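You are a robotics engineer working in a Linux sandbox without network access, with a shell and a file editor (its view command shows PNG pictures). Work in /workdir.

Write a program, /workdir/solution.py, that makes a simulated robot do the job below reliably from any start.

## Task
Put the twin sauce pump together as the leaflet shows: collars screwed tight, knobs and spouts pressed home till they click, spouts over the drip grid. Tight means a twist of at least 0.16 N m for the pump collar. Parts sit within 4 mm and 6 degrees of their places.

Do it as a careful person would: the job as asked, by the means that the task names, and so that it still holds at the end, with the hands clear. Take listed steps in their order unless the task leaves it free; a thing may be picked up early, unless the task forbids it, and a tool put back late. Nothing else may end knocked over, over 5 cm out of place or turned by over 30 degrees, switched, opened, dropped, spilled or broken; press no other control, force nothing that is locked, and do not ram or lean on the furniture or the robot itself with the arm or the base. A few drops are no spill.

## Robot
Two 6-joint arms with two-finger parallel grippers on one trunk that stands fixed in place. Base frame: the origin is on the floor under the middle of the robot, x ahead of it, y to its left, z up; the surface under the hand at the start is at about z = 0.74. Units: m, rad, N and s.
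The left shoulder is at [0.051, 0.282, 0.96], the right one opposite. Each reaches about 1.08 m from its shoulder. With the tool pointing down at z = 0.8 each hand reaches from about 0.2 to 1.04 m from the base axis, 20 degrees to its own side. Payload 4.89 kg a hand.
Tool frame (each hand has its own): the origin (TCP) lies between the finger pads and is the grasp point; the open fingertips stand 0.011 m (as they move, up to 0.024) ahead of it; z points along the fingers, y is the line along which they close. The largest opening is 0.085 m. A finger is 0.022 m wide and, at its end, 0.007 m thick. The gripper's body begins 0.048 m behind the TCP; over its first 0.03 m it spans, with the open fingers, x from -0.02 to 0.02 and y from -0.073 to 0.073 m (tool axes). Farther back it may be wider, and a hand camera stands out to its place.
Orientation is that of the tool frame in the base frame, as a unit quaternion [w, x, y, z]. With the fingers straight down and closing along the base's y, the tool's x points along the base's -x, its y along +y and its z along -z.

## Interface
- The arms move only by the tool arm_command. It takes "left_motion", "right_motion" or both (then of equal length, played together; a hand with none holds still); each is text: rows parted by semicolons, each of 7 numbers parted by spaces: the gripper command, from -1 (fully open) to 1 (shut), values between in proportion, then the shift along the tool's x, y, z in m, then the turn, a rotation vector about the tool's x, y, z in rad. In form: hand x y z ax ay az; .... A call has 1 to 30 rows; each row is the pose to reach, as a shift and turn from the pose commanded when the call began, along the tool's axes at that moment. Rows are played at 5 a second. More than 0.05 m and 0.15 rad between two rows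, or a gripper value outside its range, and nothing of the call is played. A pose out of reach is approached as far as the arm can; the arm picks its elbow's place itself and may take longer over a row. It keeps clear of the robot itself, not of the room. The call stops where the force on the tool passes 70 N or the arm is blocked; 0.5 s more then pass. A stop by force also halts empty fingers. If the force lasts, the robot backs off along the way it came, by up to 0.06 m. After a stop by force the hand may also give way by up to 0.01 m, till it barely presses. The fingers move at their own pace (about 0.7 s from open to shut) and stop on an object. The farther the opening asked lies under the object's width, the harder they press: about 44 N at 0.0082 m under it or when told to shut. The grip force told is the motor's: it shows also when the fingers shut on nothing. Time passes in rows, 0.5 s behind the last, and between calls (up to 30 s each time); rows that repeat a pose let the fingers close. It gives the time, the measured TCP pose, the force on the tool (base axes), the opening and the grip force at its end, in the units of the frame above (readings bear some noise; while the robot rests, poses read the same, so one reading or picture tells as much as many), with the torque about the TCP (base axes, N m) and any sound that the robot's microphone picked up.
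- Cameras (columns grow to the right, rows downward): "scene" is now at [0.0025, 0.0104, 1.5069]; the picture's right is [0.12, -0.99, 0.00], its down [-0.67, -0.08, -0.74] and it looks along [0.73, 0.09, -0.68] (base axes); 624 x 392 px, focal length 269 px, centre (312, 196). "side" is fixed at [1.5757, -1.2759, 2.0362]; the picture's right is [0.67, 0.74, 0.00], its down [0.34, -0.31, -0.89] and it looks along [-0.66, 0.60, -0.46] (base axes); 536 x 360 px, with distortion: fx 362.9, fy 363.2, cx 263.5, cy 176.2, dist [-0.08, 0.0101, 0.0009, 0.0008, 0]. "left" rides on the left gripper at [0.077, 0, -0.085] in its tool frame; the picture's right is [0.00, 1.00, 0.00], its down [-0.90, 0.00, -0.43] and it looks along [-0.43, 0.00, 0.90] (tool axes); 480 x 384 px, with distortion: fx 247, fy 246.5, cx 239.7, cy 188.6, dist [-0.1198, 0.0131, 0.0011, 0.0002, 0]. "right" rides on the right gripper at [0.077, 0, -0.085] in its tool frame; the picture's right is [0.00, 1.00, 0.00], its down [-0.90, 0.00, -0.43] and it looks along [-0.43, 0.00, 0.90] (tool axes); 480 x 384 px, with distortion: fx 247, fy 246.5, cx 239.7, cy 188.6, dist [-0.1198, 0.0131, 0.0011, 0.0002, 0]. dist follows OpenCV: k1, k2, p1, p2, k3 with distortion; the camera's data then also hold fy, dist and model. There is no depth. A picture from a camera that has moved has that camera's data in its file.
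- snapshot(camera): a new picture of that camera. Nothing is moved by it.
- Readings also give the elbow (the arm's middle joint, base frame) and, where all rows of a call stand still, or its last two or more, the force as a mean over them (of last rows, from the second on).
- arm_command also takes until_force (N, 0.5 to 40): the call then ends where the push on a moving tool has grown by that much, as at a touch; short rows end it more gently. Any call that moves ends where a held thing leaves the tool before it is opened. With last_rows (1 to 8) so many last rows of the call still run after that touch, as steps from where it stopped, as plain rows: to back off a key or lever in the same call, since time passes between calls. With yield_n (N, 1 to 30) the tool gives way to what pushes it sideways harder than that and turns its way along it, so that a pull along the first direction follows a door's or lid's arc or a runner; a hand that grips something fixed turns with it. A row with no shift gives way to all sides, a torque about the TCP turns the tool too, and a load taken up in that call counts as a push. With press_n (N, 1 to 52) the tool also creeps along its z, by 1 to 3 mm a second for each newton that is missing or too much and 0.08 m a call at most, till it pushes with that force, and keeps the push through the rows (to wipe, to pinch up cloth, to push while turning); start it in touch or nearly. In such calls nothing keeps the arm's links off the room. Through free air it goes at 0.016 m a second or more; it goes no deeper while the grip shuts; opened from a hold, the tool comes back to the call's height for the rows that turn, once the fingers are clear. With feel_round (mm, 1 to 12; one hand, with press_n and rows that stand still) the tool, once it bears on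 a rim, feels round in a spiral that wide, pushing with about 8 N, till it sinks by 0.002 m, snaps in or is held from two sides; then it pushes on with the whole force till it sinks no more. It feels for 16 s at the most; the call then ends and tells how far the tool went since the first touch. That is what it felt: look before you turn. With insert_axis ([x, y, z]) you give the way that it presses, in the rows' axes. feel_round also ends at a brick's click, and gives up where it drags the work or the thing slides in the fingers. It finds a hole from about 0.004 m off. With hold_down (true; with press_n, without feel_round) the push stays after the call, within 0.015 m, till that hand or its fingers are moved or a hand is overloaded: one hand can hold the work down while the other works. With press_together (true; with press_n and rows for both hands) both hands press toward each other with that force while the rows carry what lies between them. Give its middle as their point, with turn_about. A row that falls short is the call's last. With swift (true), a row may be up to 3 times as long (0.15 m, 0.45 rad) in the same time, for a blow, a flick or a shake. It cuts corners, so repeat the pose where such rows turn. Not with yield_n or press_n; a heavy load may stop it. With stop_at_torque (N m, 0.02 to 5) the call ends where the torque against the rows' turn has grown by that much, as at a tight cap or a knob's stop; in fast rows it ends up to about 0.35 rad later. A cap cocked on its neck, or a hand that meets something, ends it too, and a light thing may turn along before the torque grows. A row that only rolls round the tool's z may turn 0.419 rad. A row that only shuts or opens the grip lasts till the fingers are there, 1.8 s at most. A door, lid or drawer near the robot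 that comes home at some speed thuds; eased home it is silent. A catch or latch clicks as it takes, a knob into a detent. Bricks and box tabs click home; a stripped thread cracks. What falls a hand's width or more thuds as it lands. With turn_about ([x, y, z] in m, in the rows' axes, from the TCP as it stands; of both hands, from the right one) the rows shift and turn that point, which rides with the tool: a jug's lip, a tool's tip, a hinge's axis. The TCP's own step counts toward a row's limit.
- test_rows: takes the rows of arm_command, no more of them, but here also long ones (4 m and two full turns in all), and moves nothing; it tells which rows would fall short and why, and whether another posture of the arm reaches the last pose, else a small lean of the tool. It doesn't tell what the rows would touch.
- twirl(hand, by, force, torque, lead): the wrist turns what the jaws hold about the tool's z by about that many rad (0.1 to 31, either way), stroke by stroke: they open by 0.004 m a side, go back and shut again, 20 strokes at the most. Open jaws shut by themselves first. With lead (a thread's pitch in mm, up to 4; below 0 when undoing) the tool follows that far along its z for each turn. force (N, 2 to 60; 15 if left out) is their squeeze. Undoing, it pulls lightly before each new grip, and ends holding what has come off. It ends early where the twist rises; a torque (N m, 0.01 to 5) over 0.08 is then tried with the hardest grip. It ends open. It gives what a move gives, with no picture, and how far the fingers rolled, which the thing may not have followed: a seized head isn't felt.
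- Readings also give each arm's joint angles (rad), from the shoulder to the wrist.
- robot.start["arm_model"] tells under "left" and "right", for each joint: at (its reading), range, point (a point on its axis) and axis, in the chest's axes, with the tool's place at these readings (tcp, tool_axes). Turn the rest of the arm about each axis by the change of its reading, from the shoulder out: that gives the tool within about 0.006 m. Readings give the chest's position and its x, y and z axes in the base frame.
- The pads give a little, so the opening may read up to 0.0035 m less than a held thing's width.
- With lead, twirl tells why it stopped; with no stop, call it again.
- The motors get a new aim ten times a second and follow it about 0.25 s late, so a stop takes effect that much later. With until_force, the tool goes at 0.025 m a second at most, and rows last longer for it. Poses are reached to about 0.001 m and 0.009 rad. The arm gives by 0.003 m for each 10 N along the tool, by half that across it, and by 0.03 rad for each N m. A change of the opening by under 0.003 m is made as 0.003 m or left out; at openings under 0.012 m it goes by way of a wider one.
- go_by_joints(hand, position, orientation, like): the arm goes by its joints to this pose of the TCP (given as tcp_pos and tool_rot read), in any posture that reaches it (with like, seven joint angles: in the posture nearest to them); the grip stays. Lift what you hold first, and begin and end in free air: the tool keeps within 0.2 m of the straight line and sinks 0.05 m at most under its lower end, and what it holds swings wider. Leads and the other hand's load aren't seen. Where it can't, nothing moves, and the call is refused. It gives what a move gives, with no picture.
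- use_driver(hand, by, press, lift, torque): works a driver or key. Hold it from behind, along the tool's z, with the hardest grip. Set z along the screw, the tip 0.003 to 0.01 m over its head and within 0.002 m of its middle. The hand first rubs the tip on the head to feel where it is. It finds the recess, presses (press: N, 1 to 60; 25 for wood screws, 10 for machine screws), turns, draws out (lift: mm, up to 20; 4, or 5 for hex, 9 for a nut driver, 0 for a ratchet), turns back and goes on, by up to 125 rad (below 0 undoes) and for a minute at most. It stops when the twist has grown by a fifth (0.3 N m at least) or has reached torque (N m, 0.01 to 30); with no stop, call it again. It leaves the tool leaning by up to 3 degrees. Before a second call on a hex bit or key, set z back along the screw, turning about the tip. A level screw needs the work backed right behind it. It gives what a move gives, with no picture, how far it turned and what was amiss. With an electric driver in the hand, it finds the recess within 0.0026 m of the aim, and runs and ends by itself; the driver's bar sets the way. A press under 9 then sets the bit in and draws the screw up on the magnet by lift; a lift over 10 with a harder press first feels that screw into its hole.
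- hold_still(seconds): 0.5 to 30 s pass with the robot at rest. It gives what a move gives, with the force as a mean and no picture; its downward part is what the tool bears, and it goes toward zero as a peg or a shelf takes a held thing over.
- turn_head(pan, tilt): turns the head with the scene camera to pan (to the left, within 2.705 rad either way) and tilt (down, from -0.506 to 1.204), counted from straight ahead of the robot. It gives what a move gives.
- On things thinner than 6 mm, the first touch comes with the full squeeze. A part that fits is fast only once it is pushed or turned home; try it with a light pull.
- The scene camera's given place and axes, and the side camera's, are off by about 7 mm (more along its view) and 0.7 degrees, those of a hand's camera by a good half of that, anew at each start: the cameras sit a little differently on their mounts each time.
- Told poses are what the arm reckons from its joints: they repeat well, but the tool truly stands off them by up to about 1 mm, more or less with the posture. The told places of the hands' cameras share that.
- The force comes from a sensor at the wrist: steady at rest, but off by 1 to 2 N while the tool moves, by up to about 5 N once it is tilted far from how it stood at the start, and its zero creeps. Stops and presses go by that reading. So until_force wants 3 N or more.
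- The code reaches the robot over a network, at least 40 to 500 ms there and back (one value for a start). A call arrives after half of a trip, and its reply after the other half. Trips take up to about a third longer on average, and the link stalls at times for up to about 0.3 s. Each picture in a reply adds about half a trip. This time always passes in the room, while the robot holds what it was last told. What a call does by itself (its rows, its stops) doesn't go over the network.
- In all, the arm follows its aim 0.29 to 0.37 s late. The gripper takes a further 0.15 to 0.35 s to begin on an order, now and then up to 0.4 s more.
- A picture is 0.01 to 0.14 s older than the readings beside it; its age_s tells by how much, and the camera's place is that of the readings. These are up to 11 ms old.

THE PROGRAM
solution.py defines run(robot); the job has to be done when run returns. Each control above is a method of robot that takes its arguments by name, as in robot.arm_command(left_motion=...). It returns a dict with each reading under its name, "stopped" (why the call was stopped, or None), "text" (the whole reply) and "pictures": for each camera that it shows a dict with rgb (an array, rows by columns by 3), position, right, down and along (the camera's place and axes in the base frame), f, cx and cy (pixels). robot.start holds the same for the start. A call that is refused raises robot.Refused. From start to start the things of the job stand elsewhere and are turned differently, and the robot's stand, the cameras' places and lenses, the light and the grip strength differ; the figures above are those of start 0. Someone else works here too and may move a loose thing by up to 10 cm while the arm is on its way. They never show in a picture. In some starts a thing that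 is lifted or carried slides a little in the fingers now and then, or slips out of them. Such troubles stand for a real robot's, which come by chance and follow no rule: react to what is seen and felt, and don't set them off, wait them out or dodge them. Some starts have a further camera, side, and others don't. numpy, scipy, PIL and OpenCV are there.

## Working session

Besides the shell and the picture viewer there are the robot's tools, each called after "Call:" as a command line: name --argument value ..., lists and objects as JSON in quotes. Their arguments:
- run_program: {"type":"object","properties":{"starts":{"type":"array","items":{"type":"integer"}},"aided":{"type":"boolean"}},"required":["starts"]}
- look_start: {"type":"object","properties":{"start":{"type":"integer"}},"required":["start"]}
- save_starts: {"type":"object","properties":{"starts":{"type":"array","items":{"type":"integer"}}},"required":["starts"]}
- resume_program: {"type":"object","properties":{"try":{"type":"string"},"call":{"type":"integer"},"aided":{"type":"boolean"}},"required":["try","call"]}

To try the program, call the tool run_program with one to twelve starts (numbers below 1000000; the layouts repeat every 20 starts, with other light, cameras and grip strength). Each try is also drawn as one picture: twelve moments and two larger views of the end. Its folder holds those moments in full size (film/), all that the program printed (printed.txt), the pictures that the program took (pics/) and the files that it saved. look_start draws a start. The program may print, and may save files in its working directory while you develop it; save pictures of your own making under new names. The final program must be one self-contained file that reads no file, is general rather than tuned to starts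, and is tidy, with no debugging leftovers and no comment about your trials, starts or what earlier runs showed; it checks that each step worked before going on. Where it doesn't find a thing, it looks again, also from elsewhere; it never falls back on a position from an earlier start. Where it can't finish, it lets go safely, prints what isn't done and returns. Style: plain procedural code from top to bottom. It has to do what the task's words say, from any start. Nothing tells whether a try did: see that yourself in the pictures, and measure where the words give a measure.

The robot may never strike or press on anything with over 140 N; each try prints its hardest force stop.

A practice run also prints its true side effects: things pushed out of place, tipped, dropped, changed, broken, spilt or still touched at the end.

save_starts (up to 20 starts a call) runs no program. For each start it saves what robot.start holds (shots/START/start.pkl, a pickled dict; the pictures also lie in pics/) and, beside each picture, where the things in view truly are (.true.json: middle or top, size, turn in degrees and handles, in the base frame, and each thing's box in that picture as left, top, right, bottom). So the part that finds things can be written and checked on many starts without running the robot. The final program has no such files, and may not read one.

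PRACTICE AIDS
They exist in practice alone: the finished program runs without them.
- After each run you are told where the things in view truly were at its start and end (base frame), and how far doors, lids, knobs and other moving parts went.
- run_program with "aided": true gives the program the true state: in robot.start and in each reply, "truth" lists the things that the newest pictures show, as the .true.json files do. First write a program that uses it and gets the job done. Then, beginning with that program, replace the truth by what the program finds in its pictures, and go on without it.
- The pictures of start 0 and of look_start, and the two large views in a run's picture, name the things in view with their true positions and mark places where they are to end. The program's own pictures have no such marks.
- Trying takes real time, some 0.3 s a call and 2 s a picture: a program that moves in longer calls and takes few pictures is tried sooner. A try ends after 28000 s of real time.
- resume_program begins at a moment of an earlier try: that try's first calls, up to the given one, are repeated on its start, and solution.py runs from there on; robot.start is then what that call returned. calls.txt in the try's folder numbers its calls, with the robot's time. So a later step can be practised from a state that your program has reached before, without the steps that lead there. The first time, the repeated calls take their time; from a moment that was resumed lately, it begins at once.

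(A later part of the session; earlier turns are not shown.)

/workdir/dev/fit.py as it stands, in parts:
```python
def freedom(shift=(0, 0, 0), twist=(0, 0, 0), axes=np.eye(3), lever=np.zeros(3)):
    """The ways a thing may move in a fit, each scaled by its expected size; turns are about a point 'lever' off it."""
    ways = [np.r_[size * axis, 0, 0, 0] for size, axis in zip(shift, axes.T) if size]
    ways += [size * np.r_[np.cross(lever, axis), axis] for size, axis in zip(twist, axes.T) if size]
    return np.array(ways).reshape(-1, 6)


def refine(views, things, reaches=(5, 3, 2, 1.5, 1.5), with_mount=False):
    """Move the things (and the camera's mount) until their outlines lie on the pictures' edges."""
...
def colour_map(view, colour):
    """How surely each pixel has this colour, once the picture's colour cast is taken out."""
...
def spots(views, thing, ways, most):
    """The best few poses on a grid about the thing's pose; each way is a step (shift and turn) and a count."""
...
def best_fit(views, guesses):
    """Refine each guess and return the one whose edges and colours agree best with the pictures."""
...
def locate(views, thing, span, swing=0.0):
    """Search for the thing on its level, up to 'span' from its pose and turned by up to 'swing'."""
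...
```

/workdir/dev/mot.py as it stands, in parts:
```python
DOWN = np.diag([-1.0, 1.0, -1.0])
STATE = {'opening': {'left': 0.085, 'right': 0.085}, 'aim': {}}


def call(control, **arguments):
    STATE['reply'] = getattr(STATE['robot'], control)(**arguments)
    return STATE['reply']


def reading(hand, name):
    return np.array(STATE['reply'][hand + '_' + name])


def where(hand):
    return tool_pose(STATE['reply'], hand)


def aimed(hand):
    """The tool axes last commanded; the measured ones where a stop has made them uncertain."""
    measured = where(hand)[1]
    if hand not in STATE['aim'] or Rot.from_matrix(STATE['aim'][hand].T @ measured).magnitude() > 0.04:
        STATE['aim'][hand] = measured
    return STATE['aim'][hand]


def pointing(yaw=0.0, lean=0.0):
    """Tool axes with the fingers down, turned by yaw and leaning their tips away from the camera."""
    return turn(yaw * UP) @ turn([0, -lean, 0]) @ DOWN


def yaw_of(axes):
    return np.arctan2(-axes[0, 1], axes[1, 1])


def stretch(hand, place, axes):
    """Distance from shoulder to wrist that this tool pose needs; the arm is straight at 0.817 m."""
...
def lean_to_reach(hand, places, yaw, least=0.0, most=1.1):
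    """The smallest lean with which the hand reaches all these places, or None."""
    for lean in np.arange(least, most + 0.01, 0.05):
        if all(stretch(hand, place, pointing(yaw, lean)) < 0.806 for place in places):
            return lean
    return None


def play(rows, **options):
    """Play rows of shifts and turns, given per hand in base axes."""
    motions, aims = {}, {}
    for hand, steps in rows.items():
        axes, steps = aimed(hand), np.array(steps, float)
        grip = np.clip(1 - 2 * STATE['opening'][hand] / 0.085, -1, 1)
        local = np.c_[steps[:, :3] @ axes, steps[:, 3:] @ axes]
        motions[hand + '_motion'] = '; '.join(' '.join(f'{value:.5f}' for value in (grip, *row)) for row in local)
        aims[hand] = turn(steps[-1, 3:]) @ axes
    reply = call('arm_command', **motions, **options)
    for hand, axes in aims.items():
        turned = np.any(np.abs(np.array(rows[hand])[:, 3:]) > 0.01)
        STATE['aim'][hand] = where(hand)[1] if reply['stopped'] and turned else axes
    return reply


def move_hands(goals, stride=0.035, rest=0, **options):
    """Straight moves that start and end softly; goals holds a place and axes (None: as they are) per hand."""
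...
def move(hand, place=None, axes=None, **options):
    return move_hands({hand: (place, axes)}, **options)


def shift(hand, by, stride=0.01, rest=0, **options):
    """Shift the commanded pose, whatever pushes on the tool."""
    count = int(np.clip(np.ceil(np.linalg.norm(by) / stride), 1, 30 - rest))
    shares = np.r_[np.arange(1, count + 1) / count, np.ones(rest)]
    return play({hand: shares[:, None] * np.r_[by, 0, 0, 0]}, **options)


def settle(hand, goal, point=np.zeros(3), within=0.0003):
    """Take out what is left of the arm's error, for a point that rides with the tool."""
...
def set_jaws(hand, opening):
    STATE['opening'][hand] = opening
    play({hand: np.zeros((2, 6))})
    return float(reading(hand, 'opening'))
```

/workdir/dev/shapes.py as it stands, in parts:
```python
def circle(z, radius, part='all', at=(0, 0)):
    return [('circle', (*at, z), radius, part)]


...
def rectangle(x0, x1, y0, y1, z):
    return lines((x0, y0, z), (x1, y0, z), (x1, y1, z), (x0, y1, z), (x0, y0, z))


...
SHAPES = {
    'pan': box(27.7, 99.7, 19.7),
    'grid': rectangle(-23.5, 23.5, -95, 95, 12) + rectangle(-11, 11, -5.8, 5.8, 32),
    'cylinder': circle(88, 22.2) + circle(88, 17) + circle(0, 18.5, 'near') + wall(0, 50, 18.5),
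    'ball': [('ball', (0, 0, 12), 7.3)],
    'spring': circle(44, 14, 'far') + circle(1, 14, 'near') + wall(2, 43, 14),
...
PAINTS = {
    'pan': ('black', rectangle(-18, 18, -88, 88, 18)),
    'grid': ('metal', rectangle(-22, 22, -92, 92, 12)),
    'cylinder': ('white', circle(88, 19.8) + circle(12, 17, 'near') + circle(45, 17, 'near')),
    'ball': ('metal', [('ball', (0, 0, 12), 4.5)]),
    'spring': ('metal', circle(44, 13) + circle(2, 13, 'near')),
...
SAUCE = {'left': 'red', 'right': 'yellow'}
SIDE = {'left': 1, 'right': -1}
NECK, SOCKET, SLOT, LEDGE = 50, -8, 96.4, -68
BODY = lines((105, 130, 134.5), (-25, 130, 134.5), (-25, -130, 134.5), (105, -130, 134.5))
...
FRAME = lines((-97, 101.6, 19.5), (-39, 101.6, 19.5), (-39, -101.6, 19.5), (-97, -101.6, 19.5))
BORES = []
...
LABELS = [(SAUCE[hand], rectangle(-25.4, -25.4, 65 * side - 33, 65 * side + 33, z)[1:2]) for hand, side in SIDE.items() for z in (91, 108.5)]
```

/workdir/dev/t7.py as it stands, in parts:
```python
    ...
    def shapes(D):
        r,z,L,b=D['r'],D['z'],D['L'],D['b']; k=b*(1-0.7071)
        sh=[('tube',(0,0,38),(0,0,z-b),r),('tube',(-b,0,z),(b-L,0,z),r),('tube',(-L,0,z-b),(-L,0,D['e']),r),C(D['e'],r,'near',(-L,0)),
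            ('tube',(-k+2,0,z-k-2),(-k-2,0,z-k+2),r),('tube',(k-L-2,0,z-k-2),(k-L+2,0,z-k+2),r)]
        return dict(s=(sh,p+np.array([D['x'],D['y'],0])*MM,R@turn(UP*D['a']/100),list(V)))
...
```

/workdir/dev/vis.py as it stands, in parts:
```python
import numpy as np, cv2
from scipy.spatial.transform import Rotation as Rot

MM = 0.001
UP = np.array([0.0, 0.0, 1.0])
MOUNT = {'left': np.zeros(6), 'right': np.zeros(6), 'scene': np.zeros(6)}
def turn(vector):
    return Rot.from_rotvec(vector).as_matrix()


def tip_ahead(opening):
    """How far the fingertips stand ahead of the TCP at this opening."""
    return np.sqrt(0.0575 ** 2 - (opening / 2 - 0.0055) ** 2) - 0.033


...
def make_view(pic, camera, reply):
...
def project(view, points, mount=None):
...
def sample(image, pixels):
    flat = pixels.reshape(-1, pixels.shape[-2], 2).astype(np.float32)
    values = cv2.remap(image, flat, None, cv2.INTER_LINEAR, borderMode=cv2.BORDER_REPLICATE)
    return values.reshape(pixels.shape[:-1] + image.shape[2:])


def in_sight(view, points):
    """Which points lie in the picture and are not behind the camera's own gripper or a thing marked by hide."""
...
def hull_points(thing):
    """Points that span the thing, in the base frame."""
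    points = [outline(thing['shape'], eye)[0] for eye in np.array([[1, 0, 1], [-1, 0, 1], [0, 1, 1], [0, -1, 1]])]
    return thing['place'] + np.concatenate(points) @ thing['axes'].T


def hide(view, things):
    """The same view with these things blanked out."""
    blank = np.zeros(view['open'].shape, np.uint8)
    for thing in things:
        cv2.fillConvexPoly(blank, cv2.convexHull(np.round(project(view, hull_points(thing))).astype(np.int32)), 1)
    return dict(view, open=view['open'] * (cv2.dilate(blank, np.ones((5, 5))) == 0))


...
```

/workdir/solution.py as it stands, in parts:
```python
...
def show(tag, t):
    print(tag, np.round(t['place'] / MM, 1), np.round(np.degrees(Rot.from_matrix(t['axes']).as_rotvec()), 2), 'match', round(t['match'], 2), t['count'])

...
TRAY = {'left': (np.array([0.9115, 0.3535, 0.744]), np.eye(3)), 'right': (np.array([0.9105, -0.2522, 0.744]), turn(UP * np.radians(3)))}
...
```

```bash
cd /workdir/dev; cp mot.py old/mot2.py; cp xdev.py old/xdev2.py; cp shapes.py old/shapes2.py; cp fit.py old/fit2.py; cp vis.py old/vis2.py
python3 - <<'E'
import re
s=open('vis.py').read()
s=s.replace("import numpy as np, cv2\nfrom scipy.spatial.transform import Rotation as Rot\n",'''"""Puts the twin sauce pump together in the leaflet's order.

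Parts are found by fitting their outlines to the hand cameras' pictures. The station is drawn into reach,
each part is set in under a force guard and checked, and the station is pushed back to where it stood.
"""
import cv2
import numpy as np
from scipy.optimize import least_squares
from scipy.spatial.transform import Rotation as Rot
''')
open('vis.py','w').write(s)
s=open('mot.py').read()
s=s.replace("""STATE = {'opening': {'left': 0.085, 'right': 0.085}, 'aim': {}}


def call(control, **arguments):
    STATE['reply'] = getattr(STATE['robot'], control)(**arguments)
    return STATE['reply']
""","""WIDE = 0.085
STATE = {'opening': {'left': WIDE, 'right': WIDE}, 'aim': {}, 'heard': ''}


def call(control, **arguments):
    reply = STATE['reply'] = getattr(STATE['robot'], control)(**arguments)
    STATE['heard'] += ''.join(line for line in reply['text'].splitlines() if line.startswith('heard'))
    return reply


def look(camera):
    return make_view(STATE['robot'].snapshot(camera=camera)['pictures'][camera], camera, STATE['reply'])
""").replace("/ 0.085, -1, 1)","/ WIDE, -1, 1)")
s+='''

def travel(hand, place, axes, height):
    """Go to the pose by way of this height, coming nearer to the robot where the arm is too short for it."""
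    for corner, facing in ((where(hand)[0], aimed(hand)), (place, axes)):
        corner = np.r_[corner[:2], max(height, corner[2])]
        for _ in range(30):
            corner[0] -= 0.01 * (stretch(hand, corner, facing) > 0.806)
        if min(np.linalg.norm(corner - where(hand)[0]), np.linalg.norm(corner - place)) > 0.003 and move(hand, corner, facing)['stopped']:
            return False
    return not move(hand, place, axes)['stopped']


def feel_down(hand, by, stride=0.004):
    """Lower the tool gently; tells whether it has touched something."""
    return bool(shift(hand, -by * UP, stride=stride, until_force=5)['stopped'])


def press(hand, force, **options):
    """Push straight down with this force."""
    axes = aimed(hand)
    lean = {'insert_axis': (-UP @ axes).tolist()} if axes[2, 2] > -0.999 else {}
    return play({hand: np.zeros((6, 6))}, press_n=force, **lean, **options)
'''
open('mot.py','w').write(s)
s=open('shapes.py').read()
s+='''TRAY = rectangle(-160, 160, -135, 135, 4)
HOLDERS = {'ball': circle(5, 10), 'sign': rectangle(-6, 6, -29, 29, 10), 'spout': circle(33, 10)}
TABLE, TRAY_FLOOR = 0.740, 0.744
'''
open('shapes.py','w').write(s)
E
cat > task.py <<'E'


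STEPS = [('left', 'pan'), ('right', 'grid')] + [(hand, name) for name in ('cylinder', 'ball', 'spring', 'plunger', 'collar', 'ring', 'knob', 'sign', 'spout') for hand in SIDE]
# Where the fingertips take each part and how wide it is there, in mm.
GRIPS = {'pan': ((-26.5, 0, 10.5), 3), 'grid': ((0, 0, 17), 12), 'cylinder': ((0, 0, 82), 44.4), 'ball': ((0, 0, 5.5), 19),
         'spring': ((0, 0, 33), 28), 'plunger': ((0, 0, 72), 12), 'collar': ((0, 0, 7), 56), 'ring': ((0, 0, 3), 24),
         'knob': ((0, 0, 7), 38), 'sign': ((0, 0, 26), 50), 'spout': ((-6, 0, 57), 12)}
# Where on the station each part goes, and the heights of its foot as it enters, as it is let go and in the end, in mm.
SEATS = {'pan': (LEDGE, 21, 14, 14), 'grid': (LEDGE, 34, 17, 17), 'cylinder': (NECK, 147, 65, 64), 'ball': (NECK, 152, 149, 68),
         'spring': (NECK, 152, 122, 67.5), 'plunger': (NECK, 152, 112.5, 112.5), 'collar': (NECK, 207.5, 146.5, 140),
         'ring': (NECK, 207.5, 156, 156), 'knob': (NECK, 207.5, 199.7, 198.3), 'sign': (SLOT, 147, 135, 135), 'spout': (SOCKET, 150.5, 136.9, 135)}
ROUND = ('cylinder', 'ball', 'spring', 'plunger', 'collar', 'ring', 'knob')
DROPPED_IN = ('ball', 'spring')
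WORLD = {'tray': {}, 'station': {}, 'parts': {}, 'holders': []}


class Stuck(Exception):
    """A step that could not be done."""


def new_part(hand, name, place, axes=np.eye(3)):
    colour, patches = PAINTS[name]
    return dict(name=name, shape=SHAPES[name], paint=[(SAUCE[hand] if colour == 'sauce' else colour, patches)], place=place, axes=axes,
                free=freedom((0.01, 0.01, 0.0003), (0, 0, 0.1 * (name not in ROUND))))


def park(hand):
    STATE['opening'][hand] = WIDE
    travel(hand, WORLD['tray'][hand]['place'] + [-0.12, 0.05 * SIDE[hand], 0.25], pointing(), 0.99)


def find_trays():
    """Find the two blue trays with the head camera, turning the head if they don't show."""
    x, y = np.meshgrid(np.arange(0.3, 1.3, 0.005), np.arange(-0.9, 0.9, 0.005), indexing='ij')
    points = np.dstack([x, y, np.full_like(x, TRAY_FLOOR)])
    for pan, tilt in ((0, 0.75), (0.3, 0.6), (-0.3, 0.9)):
        call('turn_head', pan=pan, tilt=tilt)
        view = look('scene')
        blue = sample(colour_map(view, 'blue'), project(view, points)) * in_sight(view, points)
        score = 3 * cv2.blur(blue, (55, 63)) - 2.25 * cv2.blur(blue, (67, 75))
        for hand, side in SIDE.items():
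            own = score * (side * y > 0)
            if own.max() > 0.35:
                WORLD['tray'][hand] = dict(shape=TRAY, paint=[], place=points.reshape(-1, 3)[own.argmax()], axes=np.eye(3), free=freedom((0.01, 0.01, 0), (0, 0, 0.1)))
        if len(WORLD['tray']) == 2:
            return
    raise Stuck('the trays are not in sight')


def calibrate(hand, views):
    """Work out how the hand's camera sits on its mount, from several views of the round parts."""
    marks = [locate(views[:1], new_part(hand, name, WORLD['tray'][hand]['place']), 0.15) for name in ('cylinder', 'plunger', 'collar', 'ring', 'knob')]
    marks = [mark for mark in marks if mark['score'] > 0.25]
    sights = []
    for k, mark in enumerate(marks):
        middle = (hull_points(mark) - mark['place']).mean(0) * UP
        for view in views:
            seen = locate([view], mark, 0.02)
            if seen['score'] > 0.25 and seen['count'] > 30:
                sights.append((k, view, middle, project(view, seen['place'] + middle)))
    if len(sights) < 12:
        return False

    def misses(state):
        shifts = np.c_[state[6:].reshape(-1, 2) * MM, np.zeros(len(marks))]
        errors = [project(view, marks[k]['place'] + shifts[k] + middle, state[:6] * MM) - pixel for k, view, middle, pixel in sights]
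        return np.concatenate(errors + [0.03 * state])

    state = least_squares(misses, np.zeros(6 + 2 * len(marks)), loss='cauchy').x * MM
    MOUNT[hand] = state[:6]
    for mark, change in zip(marks, state[6:].reshape(-1, 2)):
        mark['place'] = mark['place'] + [*change, 0]
    refine(views, marks, (3, 2, 1.5, 1.5), with_mount=True)
    return np.median([mark['match'] for mark in marks]) > 0.3


def survey(hand):
    """Look at the hand's tray from several sides and note where its parts stand."""
    for aside in (0, 0.02, -0.02):
        views = []
        for offset, yaw, lean in (((-0.02, 0, 0.26), 0, 0), ((0.03, 0, 0.15), 0, 0), ((0.03, 0.02, 0.17), 1.3, 0), ((0.03, -0.02, 0.17), -1.3, 0), ((-0.12, 0, 0.14), 0, 0.35)):
            move(hand, WORLD['tray'][hand]['place'] + offset + [0, aside, 0], pointing(yaw, lean))
            views.append(look(hand))
        if calibrate(hand, views):
            break
    else:
        raise Stuck(f'the parts on the {hand} tray are not recognised')
    tray = WORLD['tray'][hand] = locate(views, dict(WORLD['tray'][hand], paint=[('blue', rectangle(-150, 150, -126, 126, 0))]), 0.03, 0.12)
    for name in ('grid', 'pan', 'cylinder', 'collar', 'knob', 'ring', 'sign', 'plunger', 'spout', 'spring', 'ball'):
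        if (hand, name) in STEPS:
            part = WORLD['parts'][hand, name] = locate(views, new_part(hand, name, tray['place'], tray['axes']), 0.15, 0.12 * (name not in ROUND))
            views = [hide(view, [part]) for view in views]
            if name in HOLDERS:
                WORLD['holders'].append(dict(part, shape=HOLDERS[name]))
    park(hand)


def on_station(station, u, v, z):
    return station['place'] + station['axes'] @ np.array([u, v, z]) * MM


def gap_between_trays():
    return (WORLD['tray']['left']['place'] + WORLD['tray']['right']['place']) / 2 * [1, 1, 0] + TABLE * UP


def find_station(hand, near):
    """Search for the station about this place, then fit it from close by."""
    guess = dict(shape=BODY + FRAME + BORES, paint=LABELS, place=near, axes=np.eye(3), free=freedom((0.01, 0.01, 0.001), (0, 0, 0.1)))
    for aside in (0, 0.08, -0.08):
        travel(hand, near + [-0.22, aside, 0.27], pointing(0, 0.3), 1.0)
        station = locate([look(hand)], guess, 0.15, 0.3)
        if station['score'] > 0.2:
            travel(hand, on_station(station, -110, 40 * SIDE[hand], 260), pointing(0, 0.35), 1.0)
            station = locate([look(hand)], station, 0.008, 0.02)
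            if station['score'] > 0.2:
                return station
    raise Stuck('the station is not in sight')


def working_place():
    """The place between the trays, as far off as may be, where both hands reach all over the station."""
    place = gap_between_trays()
    while any(stretch(hand, place + [SLOT * MM, 0.065 * side, 0.215], pointing()) > 0.8 for hand, side in SIDE.items()):
        place[0] -= 0.002
    return place


def draw_station(goal):
    """Take the station by its two spout sockets and slide it to the goal, square to the robot."""
    grips = {}
    for hand, side in SIDE.items():
        station = WORLD['station'][hand]
        socket, yaw = on_station(station, SOCKET, 65 * side, 134.5), yaw_of(station['axes']) - 0.6 * side
        lean = lean_to_reach(hand, [socket + 0.06 * UP], yaw, 0.5)
        if lean is None:
            raise Stuck('the station is out of reach')
        axes = pointing(yaw, lean)
        tips = socket + (0.002 + 0.011 * np.sin(lean)) * UP + turn(yaw * UP) @ [0.005, 0, 0]
        grips[hand] = (tips - tip_ahead(0.02) * axes[:, 2], axes)
        STATE['opening'][hand] = 0.042
    move_hands({hand: (place + 0.03 * (UP - axes[:, 2]), axes) for hand, (place, axes) in grips.items()})
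    move_hands({hand: (place + 0.025 * UP, axes) for hand, (place, axes) in grips.items()})
    if not move_hands(grips, stride=0.005, until_force=6)['stopped']:
        STATE['opening'].update(left=0.006, right=0.006)
        play({hand: np.zeros((2, 6)) for hand in SIDE})
        if all(abs(reading(hand, 'opening') - 0.02) < 0.004 for hand in SIDE):
            back = station['axes'].T
            middle = (WORLD['station']['left']['place'] + WORLD['station']['right']['place']) / 2
            ends = {hand: (goal + back @ (place - middle) + [-0.004, 0, 0.0015 + middle[2] - TABLE], back @ axes) for hand, (place, axes) in grips.items()}
            move_hands(ends, stride=0.012)
        STATE['opening'].update(left=0.042, right=0.042)
        play({hand: np.zeros((2, 6)) for hand in SIDE})
    move_hands({hand: (where(hand)[0] + 0.04 * UP - 0.02 * where(hand)[1][:, 2], None) for hand in SIDE})
    for hand in SIDE:
        park(hand)


def bring_station_near():
    """Draw the station to where the hands can work on it from above; returns the place where it stood."""
    goal, near, home = working_place(), gap_between_trays() + [0.13, 0, 0], None
    for _ in range(4):
        for hand in SIDE:
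            station = WORLD['station'][hand] = find_station(hand, near)
            near = station['place']
            park(hand)
        home = station['place'] if home is None else home
        if np.linalg.norm(station['place'] - goal) < 0.015 and abs(yaw_of(station['axes'])) < 0.06:
            return home
        draw_station(goal)
        near = goal
    raise Stuck('the station could not be drawn into reach')


def obstacles(part):
    """Points on everything else that stands on the table."""
    others = [other for other in WORLD['parts'].values() if other is not part and other['place'] is not part['place']]
    station = WORLD['station']['left']
    block = np.mgrid[-25:106:10, -130:131:10, 10:151:20].reshape(3, -1).T
    plate = np.mgrid[-105:-24:10, -130:131:10, 20:21].reshape(3, -1).T
    points = [hull_points(thing) for thing in others + WORLD['holders'] + list(WORLD['tray'].values())]
    return np.concatenate(points + [station['place'] + np.r_[block, plate] * MM @ station['axes'].T])


def clearance(place, axes, opening, points):
    """The least gap between the gripper in this pose and the points."""
    x, y, z = ((points - place) @ axes).T
    back = tip_ahead(opening) - z
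    fingers = np.max([abs(x) - np.where(back < 0.036, 0.011, 0.02), abs(y) - np.minimum(opening / 2 + 0.008 + 0.45 * np.maximum(back, 0), 0.075), -back], 0)
    body = np.max([x - 0.11, -x - 0.045, abs(y) - 0.06, 0.08 - back], 0)
    return min(fingers.min(), body.min())


def plan_grip(hand, part):
    """The tool pose and opening that take the part with the most room to spare."""
    name = part['name']
    tips, width = np.array(GRIPS[name][0]) * MM, GRIPS[name][1] * MM
    yaws = np.arange(-7, 8) * 0.225 if name in ROUND else [yaw_of(part['axes']) - np.pi / 2 * SIDE[hand] * (name == 'pan')]
    points, plans = obstacles(part), []
    for yaw in yaws:
        spot = part['place'] + part['axes'] @ tips
        lean = lean_to_reach(hand, [spot + 0.07 * UP], yaw, 0.2 * (name == 'grid'), 0.7)
        if lean is None:
            continue
        axes = pointing(yaw, lean)
        spot[2] = max(spot[2], part['place'][2] + 0.002 + 0.011 * np.sin(lean))
        place = spot - tip_ahead(width) * axes[:, 2]
        for room in (0.018, 0.01):
            gap = clearance(place, axes, width + room, points)
            plans.append((min(gap, 0.004) + 0.2 * room - 0.001 * abs(yaw) - 0.005 * lean, place, axes, width + room))
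    if not plans:
        raise Stuck(f'the {hand} {name} is out of reach')
    return max(plans, key=lambda plan: plan[0])[1:]


def search_part(hand, name):
    """Look all over the tray and round it for a part that is not where it was."""
    last = WORLD['parts'][hand, name]
    others = [part for part in WORLD['parts'].values() if part is not last]
    views, STATE['opening'][hand] = [], WIDE
    for offset, yaw in (((-0.03, 0, 0.25), 0), ((-0.03, 0.06, 0.22), -0.5), ((-0.03, -0.06, 0.22), 0.5)):
        travel(hand, np.r_[min(last['place'][0], 0.85), last['place'][1], TRAY_FLOOR] + offset, pointing(yaw), 0.99)
        views.append(hide(look(hand), others))
    part = locate(views, last, 0.15, 0.3 * (name not in ROUND))
    if part['score'] < 0.15:
        raise Stuck(f'the {hand} {name} is not to be found')
    WORLD['parts'][hand, name] = part


def spot_part(hand, name):
    """Fit the part in a new picture; tells whether it still stands where it was."""
    part = locate([look(hand)], WORLD['parts'][hand, name], 0.008, 0.04 * (name not in ROUND))
    if part['score'] > 0.18:
        WORLD['parts'][hand, name] = part
    return part['score'] > 0.18


def holds(hand, name):
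    return abs(reading(hand, 'opening') - GRIPS[name][1] * MM) < min(0.004, 0.6 * GRIPS[name][1] * MM)


def take(hand, name):
    """Pick the part up; returns its pose in the tool's frame, or None."""
    place, axes, opening = plan_grip(hand, WORLD['parts'][hand, name])
    STATE['opening'][hand] = WIDE
    travel(hand, np.r_[place[:2], max(place[2] + 0.035, TRAY_FLOOR + 0.13)], axes, TRAY_FLOOR + 0.16)
    if not spot_part(hand, name):
        return None
    top = hull_points(WORLD['parts'][hand, name])[:, 2].max()
    place, axes, STATE['opening'][hand] = plan_grip(hand, WORLD['parts'][hand, name])
    move(hand, np.r_[place[:2], where(hand)[0][2]], axes, rest=3)
    if where(hand)[0][2] > top + 0.07:
        if feel_down(hand, where(hand)[0][2] - top - 0.05, 0.005) or not spot_part(hand, name):
            return None
    part = WORLD['parts'][hand, name]
    place, axes, _ = plan_grip(hand, part)
    move(hand, np.r_[place[:2], where(hand)[0][2]], axes)
    settle(hand, np.r_[place[:2], where(hand)[0][2]])
    if move(hand, place, stride=0.005, until_force=5)['stopped']:
        return None
    set_jaws(hand, max(GRIPS[name][1] - 14, 0) * MM)
    if not holds(hand, name):
        set_jaws(hand, opening)
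        return None
    here, axes = where(hand)
    facing = turn(yaw_of(axes) * UP) if name in ROUND else part['axes']
    local = (part['place'] - here) @ axes
    local[1] = (-facing @ GRIPS[name][0] * MM) @ axes[:, 1]
    move(hand, here + 0.055 * UP, stride=0.012)
    return dict(part, place=local, axes=axes.T @ facing)


def in_hand(hand, held):
    """The held part in the base frame."""
    here, axes = where(hand)
    return dict(held, place=here + axes @ held['place'], axes=axes @ held['axes'])


def seat(hand, name, height):
    return on_station(WORLD['station'][hand], SEATS[name][0], 65 * SIDE[hand] * (SEATS[name][0] != LEDGE), height)


def foot_height(hand, held):
    return (in_hand(hand, held)['place'][2] - TABLE) / MM


def tool_over_seat(hand, held, height):
    axes = WORLD['station'][hand]['axes'] @ held['axes'].T
    return seat(hand, held['name'], height) - axes @ held['place'], axes


def check_grip(hand, view, held):
    """See how the part lies in the fingers, and take that over if it has slid."""
    part = in_hand(hand, held)
    here, axes = where(hand)
    lever = part['place'] - here - 0.015 * axes[:, 2]
    part['free'] = freedom((0.003, 0.0005, 0.003), (0.005, 0.08, 0.01), axes, -lever)
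    ways = [(way, 4) for way in freedom((0.0015, 0, 0.0015), (0, 0.05, 0), axes, -lever)]
    seen = best_fit([view], [dict(part)] + spots([view], part, ways, 2))
    return seen


def see_station(hand, view):
    station = locate([view], dict(WORLD['station'][hand], paint=[]), 0.004, 0.02)
    if station['score'] > 0.18:
        WORLD['station'][hand] = station
    return station['score'] > 0.18


def set_in(hand, held):
    """Carry the held part over its seat and lower it in; tells whether it is there."""
    name = held['name']
    _, entry, rest, _ = SEATS[name]
    place, axes = tool_over_seat(hand, held, entry + 25)
    travel(hand, place, axes, place[2] + 0.015 * (entry < 100))
    for _ in range(3):
        if not holds(hand, name):
            return False
        view = look(hand)
        check_grip(hand, view, held)
        if not see_station(hand, hide(view, [in_hand(hand, held)])):
            raise Stuck('the station is not where it was')
        move(hand, *tool_over_seat(hand, held, entry + 25))
        move(hand, *tool_over_seat(hand, held, entry + 8), stride=0.005, until_force=5)
        if not STATE['reply']['stopped']:
            settle(hand, seat(hand, name, entry + 8), held['place'])
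            feel_down(hand, (entry + 8 - rest + 3 * (name not in DROPPED_IN)) * MM)
        if foot_height(hand, held) > rest + 2.5 and holds(hand, name):
            press(hand, 8, feel_round=4)
            if foot_height(hand, held) > rest + 2.5:
                feel_down(hand, (foot_height(hand, held) - rest + 3 * (name not in DROPPED_IN)) * MM)
        if foot_height(hand, held) < rest + 2.5:
            return holds(hand, name)
        shift(hand, (entry + 25 - foot_height(hand, held)) * MM * UP)
    raise Stuck(f'the {hand} {name} does not go in')


def let_go(hand):
    set_jaws(hand, min(float(reading(hand, 'opening')) + 0.009, WIDE))
    move(hand, where(hand)[0] + 0.04 * UP, stride=0.015)


def press_home(hand, forces):
    """Press harder and harder till the part clicks."""
    for force in forces:
        if 'snap' not in STATE['heard']:
            press(hand, force)
    press(hand, 2)
    return 'snap' in STATE['heard']


def press_knob(hand):
    """Press the knob home with the tips of the shut fingers."""
    STATE['opening'][hand] = 0.012
    move(hand, seat(hand, 'knob', SEATS['knob'][2] + 24 + 12) + tip_ahead(0.012) * UP, pointing(), rest=4)
    clicked = feel_down(hand, 0.017) and press_home(hand, (25, 35, 44, 52))
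    shift(hand, 0.025 * UP)
    return clicked


def screw_collar(hand):
    """Turn the collar down its thread till the twist tells that it is tight."""
    start = where(hand)[0][2]
    for _ in range(3):
        reply = call('twirl', hand=hand, by=16, force=20, torque=0.25, lead=3)
        STATE['aim'].pop(hand)
        STATE['opening'][hand] = float(reading(hand, 'opening'))
        if 'rose to the torque' in (reply['stopped'] or ''):
            return start - where(hand)[0][2] > 0.004
    return False


def check_seat(hand, name):
    """Look at the part that was set in."""
    STATE['opening'][hand] = WIDE
    here = where(hand)[0]
    move(hand, np.r_[here[:2], max(here[2], seat(hand, name, SEATS[name][1] + 50)[2])], rest=3)
    view = look(hand)
    station = WORLD['station'][hand]
    part = new_part(hand, name, seat(hand, name, SEATS[name][3]), station['axes'])
    part['free'] = freedom((0.002, 0.002, 0.002), (0.02, 0.05, 0.03 * (name not in ROUND)))
    return best_fit([view], [part])


def fit_part(hand, name):
    """Fetch one part, set it in and make it fast."""
    for _ in range(5):
        held = take(hand, name)
        STATE['heard'] = ''
        if held is not None and set_in(hand, held):
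            break
        shift(hand, 0.04 * UP)
        search_part(hand, name)
    else:
        raise Stuck(f'the {hand} {name} could not be brought to its place')
    del WORLD['parts'][hand, name]
    if name == 'collar' and not screw_collar(hand):
        raise Stuck(f'the {hand} collar does not get tight')
    if name == 'spout' and not press_home(hand, (14, 20, 27, 35, 42)):
        raise Stuck(f'the {hand} spout does not click')
    let_go(hand)
    if name == 'knob' and not press_knob(hand):
        raise Stuck(f'the {hand} knob does not click')
    check_seat(hand, name)
    if name in ('pan', 'cylinder'):
        gone = FRAME if name == 'pan' else BORES[hand == 'right':][:1]
        for station in WORLD['station'].values():
            station['shape'] = [edge for edge in station['shape'] if edge not in gone]
    park(hand)


def push_station_back(home):
    """Push the station back to where it stood, with both fingertips on the front edge of its plate."""
    hand = 'right'
    station = WORLD['station'][hand]
    way = (home - station['place']) * [1, 1, 0]
    if np.linalg.norm(way) < 0.03:
        return
    axes = pointing(yaw_of(station['axes']), 0.3)
    place = on_station(station, -105 - 25, 0, 7) - tip_ahead(WIDE) * axes[:, 2]
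    travel(hand, place + 0.04 * UP, axes, 0.99)
    if not move(hand, place, stride=0.005, until_force=5)['stopped']:
        move(hand, place + [0.014, 0, 0], stride=0.004)
        move(hand, place + [0.014, 0, 0] + way, stride=0.008)
    shift(hand, np.array([-0.04, 0, 0.02]))
    find_station(hand, home)
    park(hand)


def assemble(left_to_do):
    find_trays()
    for hand in SIDE:
        survey(hand)
    home = bring_station_near()
    while left_to_do:
        fit_part(*left_to_do[0])
        del left_to_do[0]
    push_station_back(home)


def run(robot):
    STATE.update(robot=robot, reply=robot.start)
    left_to_do = list(STEPS)
    try:
        assemble(left_to_do)
    except (Stuck, robot.Refused) as trouble:
        print(f'Stopped: {trouble}. Not done:', ', '.join(f'{hand} {name}' for hand, name in left_to_do))
E
cat > xdev.py <<'E'


# ---- dev logging
import pickle, re, time, traceback, os
N = [0]; CALLS = [0]; LOG = open('log.txt', 'w'); TRUTH = [None]
def log(*a): print(*a, file=LOG, flush=True)
def rv(R): return np.round(np.degrees(Rot.from_matrix(R).as_rotvec()), 1)
def mm(p): return np.round(np.asarray(p) / MM, 1)
def look(camera):
    reply = STATE['robot'].snapshot(camera=camera)
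    N[0] += 1; CALLS[0] += 1
    pic = dict(reply['pictures'][camera])
    pic['rgb'] = cv2.imencode('.png', pic['rgb'])[1]
    pickle.dump(dict(pic=pic, cam=camera, mount={k: v.copy() for k, v in MOUNT.items()}, truth=reply.get('truth'), world=WORLD, r={k: v for k, v in STATE['reply'].items() if k not in ('pictures', 'truth')}), open(f'v{N[0]:03d}.pkl', 'wb'))
    TRUTH[0] = reply.get('truth')
    log(f'   look v{N[0]:03d}', camera, 'call', CALLS[0])
    return make_view(reply['pictures'][camera], camera, STATE['reply'])
def truth_near(name, place):
    c = [t for t in TRUTH[0] or [] if name in t['name'].split()]
    if not c: return ''
    t = min(c, key=lambda t: np.linalg.norm(np.array(t['centre']) - place))
    return f"| true {t['centre']} yaw {t['yaw']} tilt {t['tilt']} z {t['foot_top_z']}"
_call = call
def call(control, **a):
    r = _call(control, **a); CALLS[0] += 1
    extra = [l for l in r['text'].split('\n') if not re.match(r'(time_s|left|right|chest|head|stopped)', l)]
    hands = [h for h in SIDE if h + '_motion' in a or a.get('hand') == h]
    opts = {k: v for k, v in a.items() if 'motion' not in k}
    if r['stopped'] or extra or opts:
        for h in hands:
            log('    ', CALLS[0], h, opts, mm(r[h + '_tcp_pos']), 'F', r[h + '_force'], 'o', r[h + '_opening'], 'g', r[h + '_finger_force'], (r['stopped'] or '')[:110], extra or '')
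    return r
def wrap(name, after=None, before=None):
    f = globals()[name]
    def g(*a, **k):
        if before: before(*a, **k)
        out = f(*a, **k)
        if after: after(out, *a, **k)
        return out
    globals()[name] = g
def desc(t): return f"{mm(t['place'])} {rv(t['axes'])} s {t.get('score', 0):.2f} m {t['match']:.2f} n {t['count']}"
wrap('locate', lambda t, views, thing, span, *a: None if QUIET[0] else log('    locate', t.get('name', 'station' if len(t['shape']) > 6 else 'tray'), span, desc(t), truth_near(t.get('name', 'station'), t['place'])))
QUIET = [0]
wrap('calibrate', lambda ok, hand, v: (QUIET.__setitem__(0, 0), log('mount', hand, ok, mm(MOUNT[hand]))), lambda *a: QUIET.__setitem__(0, 1))
def save_state(hand, name):
    log('STEP', hand, name, 'call', CALLS[0], 't', STATE['reply']['time_s'])
    pickle.dump(dict(world=WORLD, mount=MOUNT, state={k: STATE[k] for k in ('opening', 'aim', 'heard')}, calls=CALLS[0]), open(f'state_{hand}_{name}.pk', 'wb'))
wrap('fit_part', None, save_state)
wrap('push_station_back', None, lambda home: save_state('push', 'back'))
wrap('take', lambda held, hand, name: log('  take', None if held is None else (mm(held['place']), reading(hand, 'opening'), reading(hand, 'finger_force'), rv(aimed(hand) @ DOWN))))
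def _cg(seen, hand, view, held):
    p = in_hand(hand, held); A = where(hand)[1]
    log('  grip', mm((seen['place'] - p['place']) @ A), rv(A.T @ seen['axes'] @ p['axes'].T @ A), f"s {seen['score']:.2f} n {seen['count']}", 'reck', mm(p['place']), truth_near(held['name'], p['place']))
wrap('check_grip', _cg)
wrap('foot_height', lambda z, hand, held: log('      foot', mm((in_hand(hand, held)['place'] - WORLD['station'][hand]['place']) @ WORLD['station'][hand]['axes'])) if LAST.get('c') != CALLS[0] and not LAST.update(c=CALLS[0]) else None)
LAST = {}
wrap('check_seat', lambda t, hand, name: log('  seat', mm((t['place'] - seat(hand, name, SEATS[name][3]))), rv(t['axes'] @ WORLD['station'][hand]['axes'].T), f"s {t['score']:.2f} n {t['count']}", truth_near(name, t['place'])))
wrap('working_place', lambda p: log('goal', mm(p)))
wrap('search_part', None, lambda hand, name: (log('  SEARCH', hand, name), print('search', hand, name)))
_run = run
def run(robot):
    try:
        _run(robot)
    except Exception:
        traceback.print_exc(file=LOG); print(traceback.format_exc()[-600:])
    log('END', CALLS[0], STATE['reply']['time_s'])
E
cat > ../mk.sh <<'E'
cd /workdir/dev; cat vis.py shapes.py fit.py mot.py task.py "$@" > ../solution.py
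E
cd ..; sh mk.sh xdev.py; python3 -c "import ast;ast.parse(open('solution.py').read())"; python3 -m pyflakes solution.py 2>&1 | head
```

```text
python3.13: No module named pyflakes
```

Call:
run_program --starts '[0]' --aided true

```text
start 0: the program ran to its end; ended at 272 s after 140 calls; force stops 0; side effects: pump grid is still touched; picture: runs/016_start0/film.png
truly, at the start (base frame, m): sauce pump station middle [0.957, 0.061, 0.815], turned -90.0 degrees; pump cylinder middle [0.91, 0.44, 0.788], turned -90.0 degrees; valve ball middle [0.75, 0.355, 0.753], turned -90.0 degrees; pump spring middle [0.83, 0.44, 0.766], turned -90.0 degrees; pump plunger middle [0.91, 0.355, 0.791], turned -90.0 degrees; portion ring middle [0.75, 0.44, 0.751], turned -90.0 degrees; ketchup sign middle [0.75, 0.27, 0.765], turned -90.0 degrees; pump cylinder middle [0.91, -0.17, 0.788], turned -90.0 degrees; valve ball middle [0.75, -0.255, 0.753], turned -90.0 degrees; pump spring middle [0.83, -0.17, 0.766], turned -90.0 degrees; pump plunger middle [0.91, -0.255, 0.791], turned -90.0 degrees; portion ring middle [0.75, -0.17, 0.751], turned -90.0 degrees; mustard sign middle [0.75, -0.34, 0.765], turned -90.0 degrees; drip pan middle [0.685, 0.355, 0.754], turned -90.0 degrees; drip grid middle [0.685, -0.255, 0.76], turned -90.0 degrees; pump collar middle [0.83, 0.355, 0.752], turned -90.0 degrees
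truly, at the end (base frame, m): sauce pump station middle [0.739, 0.052, 0.815], turned -92.0 degrees; pump cylinder middle [0.91, 0.44, 0.788], turned -90.0 degrees; pump spring middle [0.83, 0.44, 0.766], turned -90.0 degrees; pump plunger middle [0.91, 0.355, 0.791], turned -90.0 degrees; portion ring middle [0.75, 0.44, 0.751], turned -90.0 degrees; ketchup sign middle [0.75, 0.27, 0.765], turned -90.0 degrees; pump cylinder middle [0.91, -0.17, 0.788], turned -90.0 degrees; valve ball middle [0.75, -0.255, 0.753], turned -90.0 degrees; pump spring middle [0.83, -0.17, 0.766], turned -90.0 degrees; pump plunger middle [0.91, -0.255, 0.791], turned -90.0 degrees; portion ring middle [0.75, -0.17, 0.751], turned -90.0 degrees; mustard sign middle [0.75, -0.34, 0.765], turned -90.0 degrees; drip pan middle [0.672, 0.053, 0.764], turned -92.0 degrees; drip grid middle [0.673, 0.051, 0.816], turned -92.0 degrees; pump collar middle [0.83, 0.355, 0.752], turned -90.0 degrees; red pump knob middle [0.807, 0.27, 0.756], turned -90.0 degrees
Stopped: the right grid does not go in. Not done: right grid, left cylinder, right cylinder, left ball, right ball, left spring, right spring, left plunger, right plunger, left collar, right collar, left ring, right ring, left knob, right knob, left sign, right sign, left spout, right spout
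```

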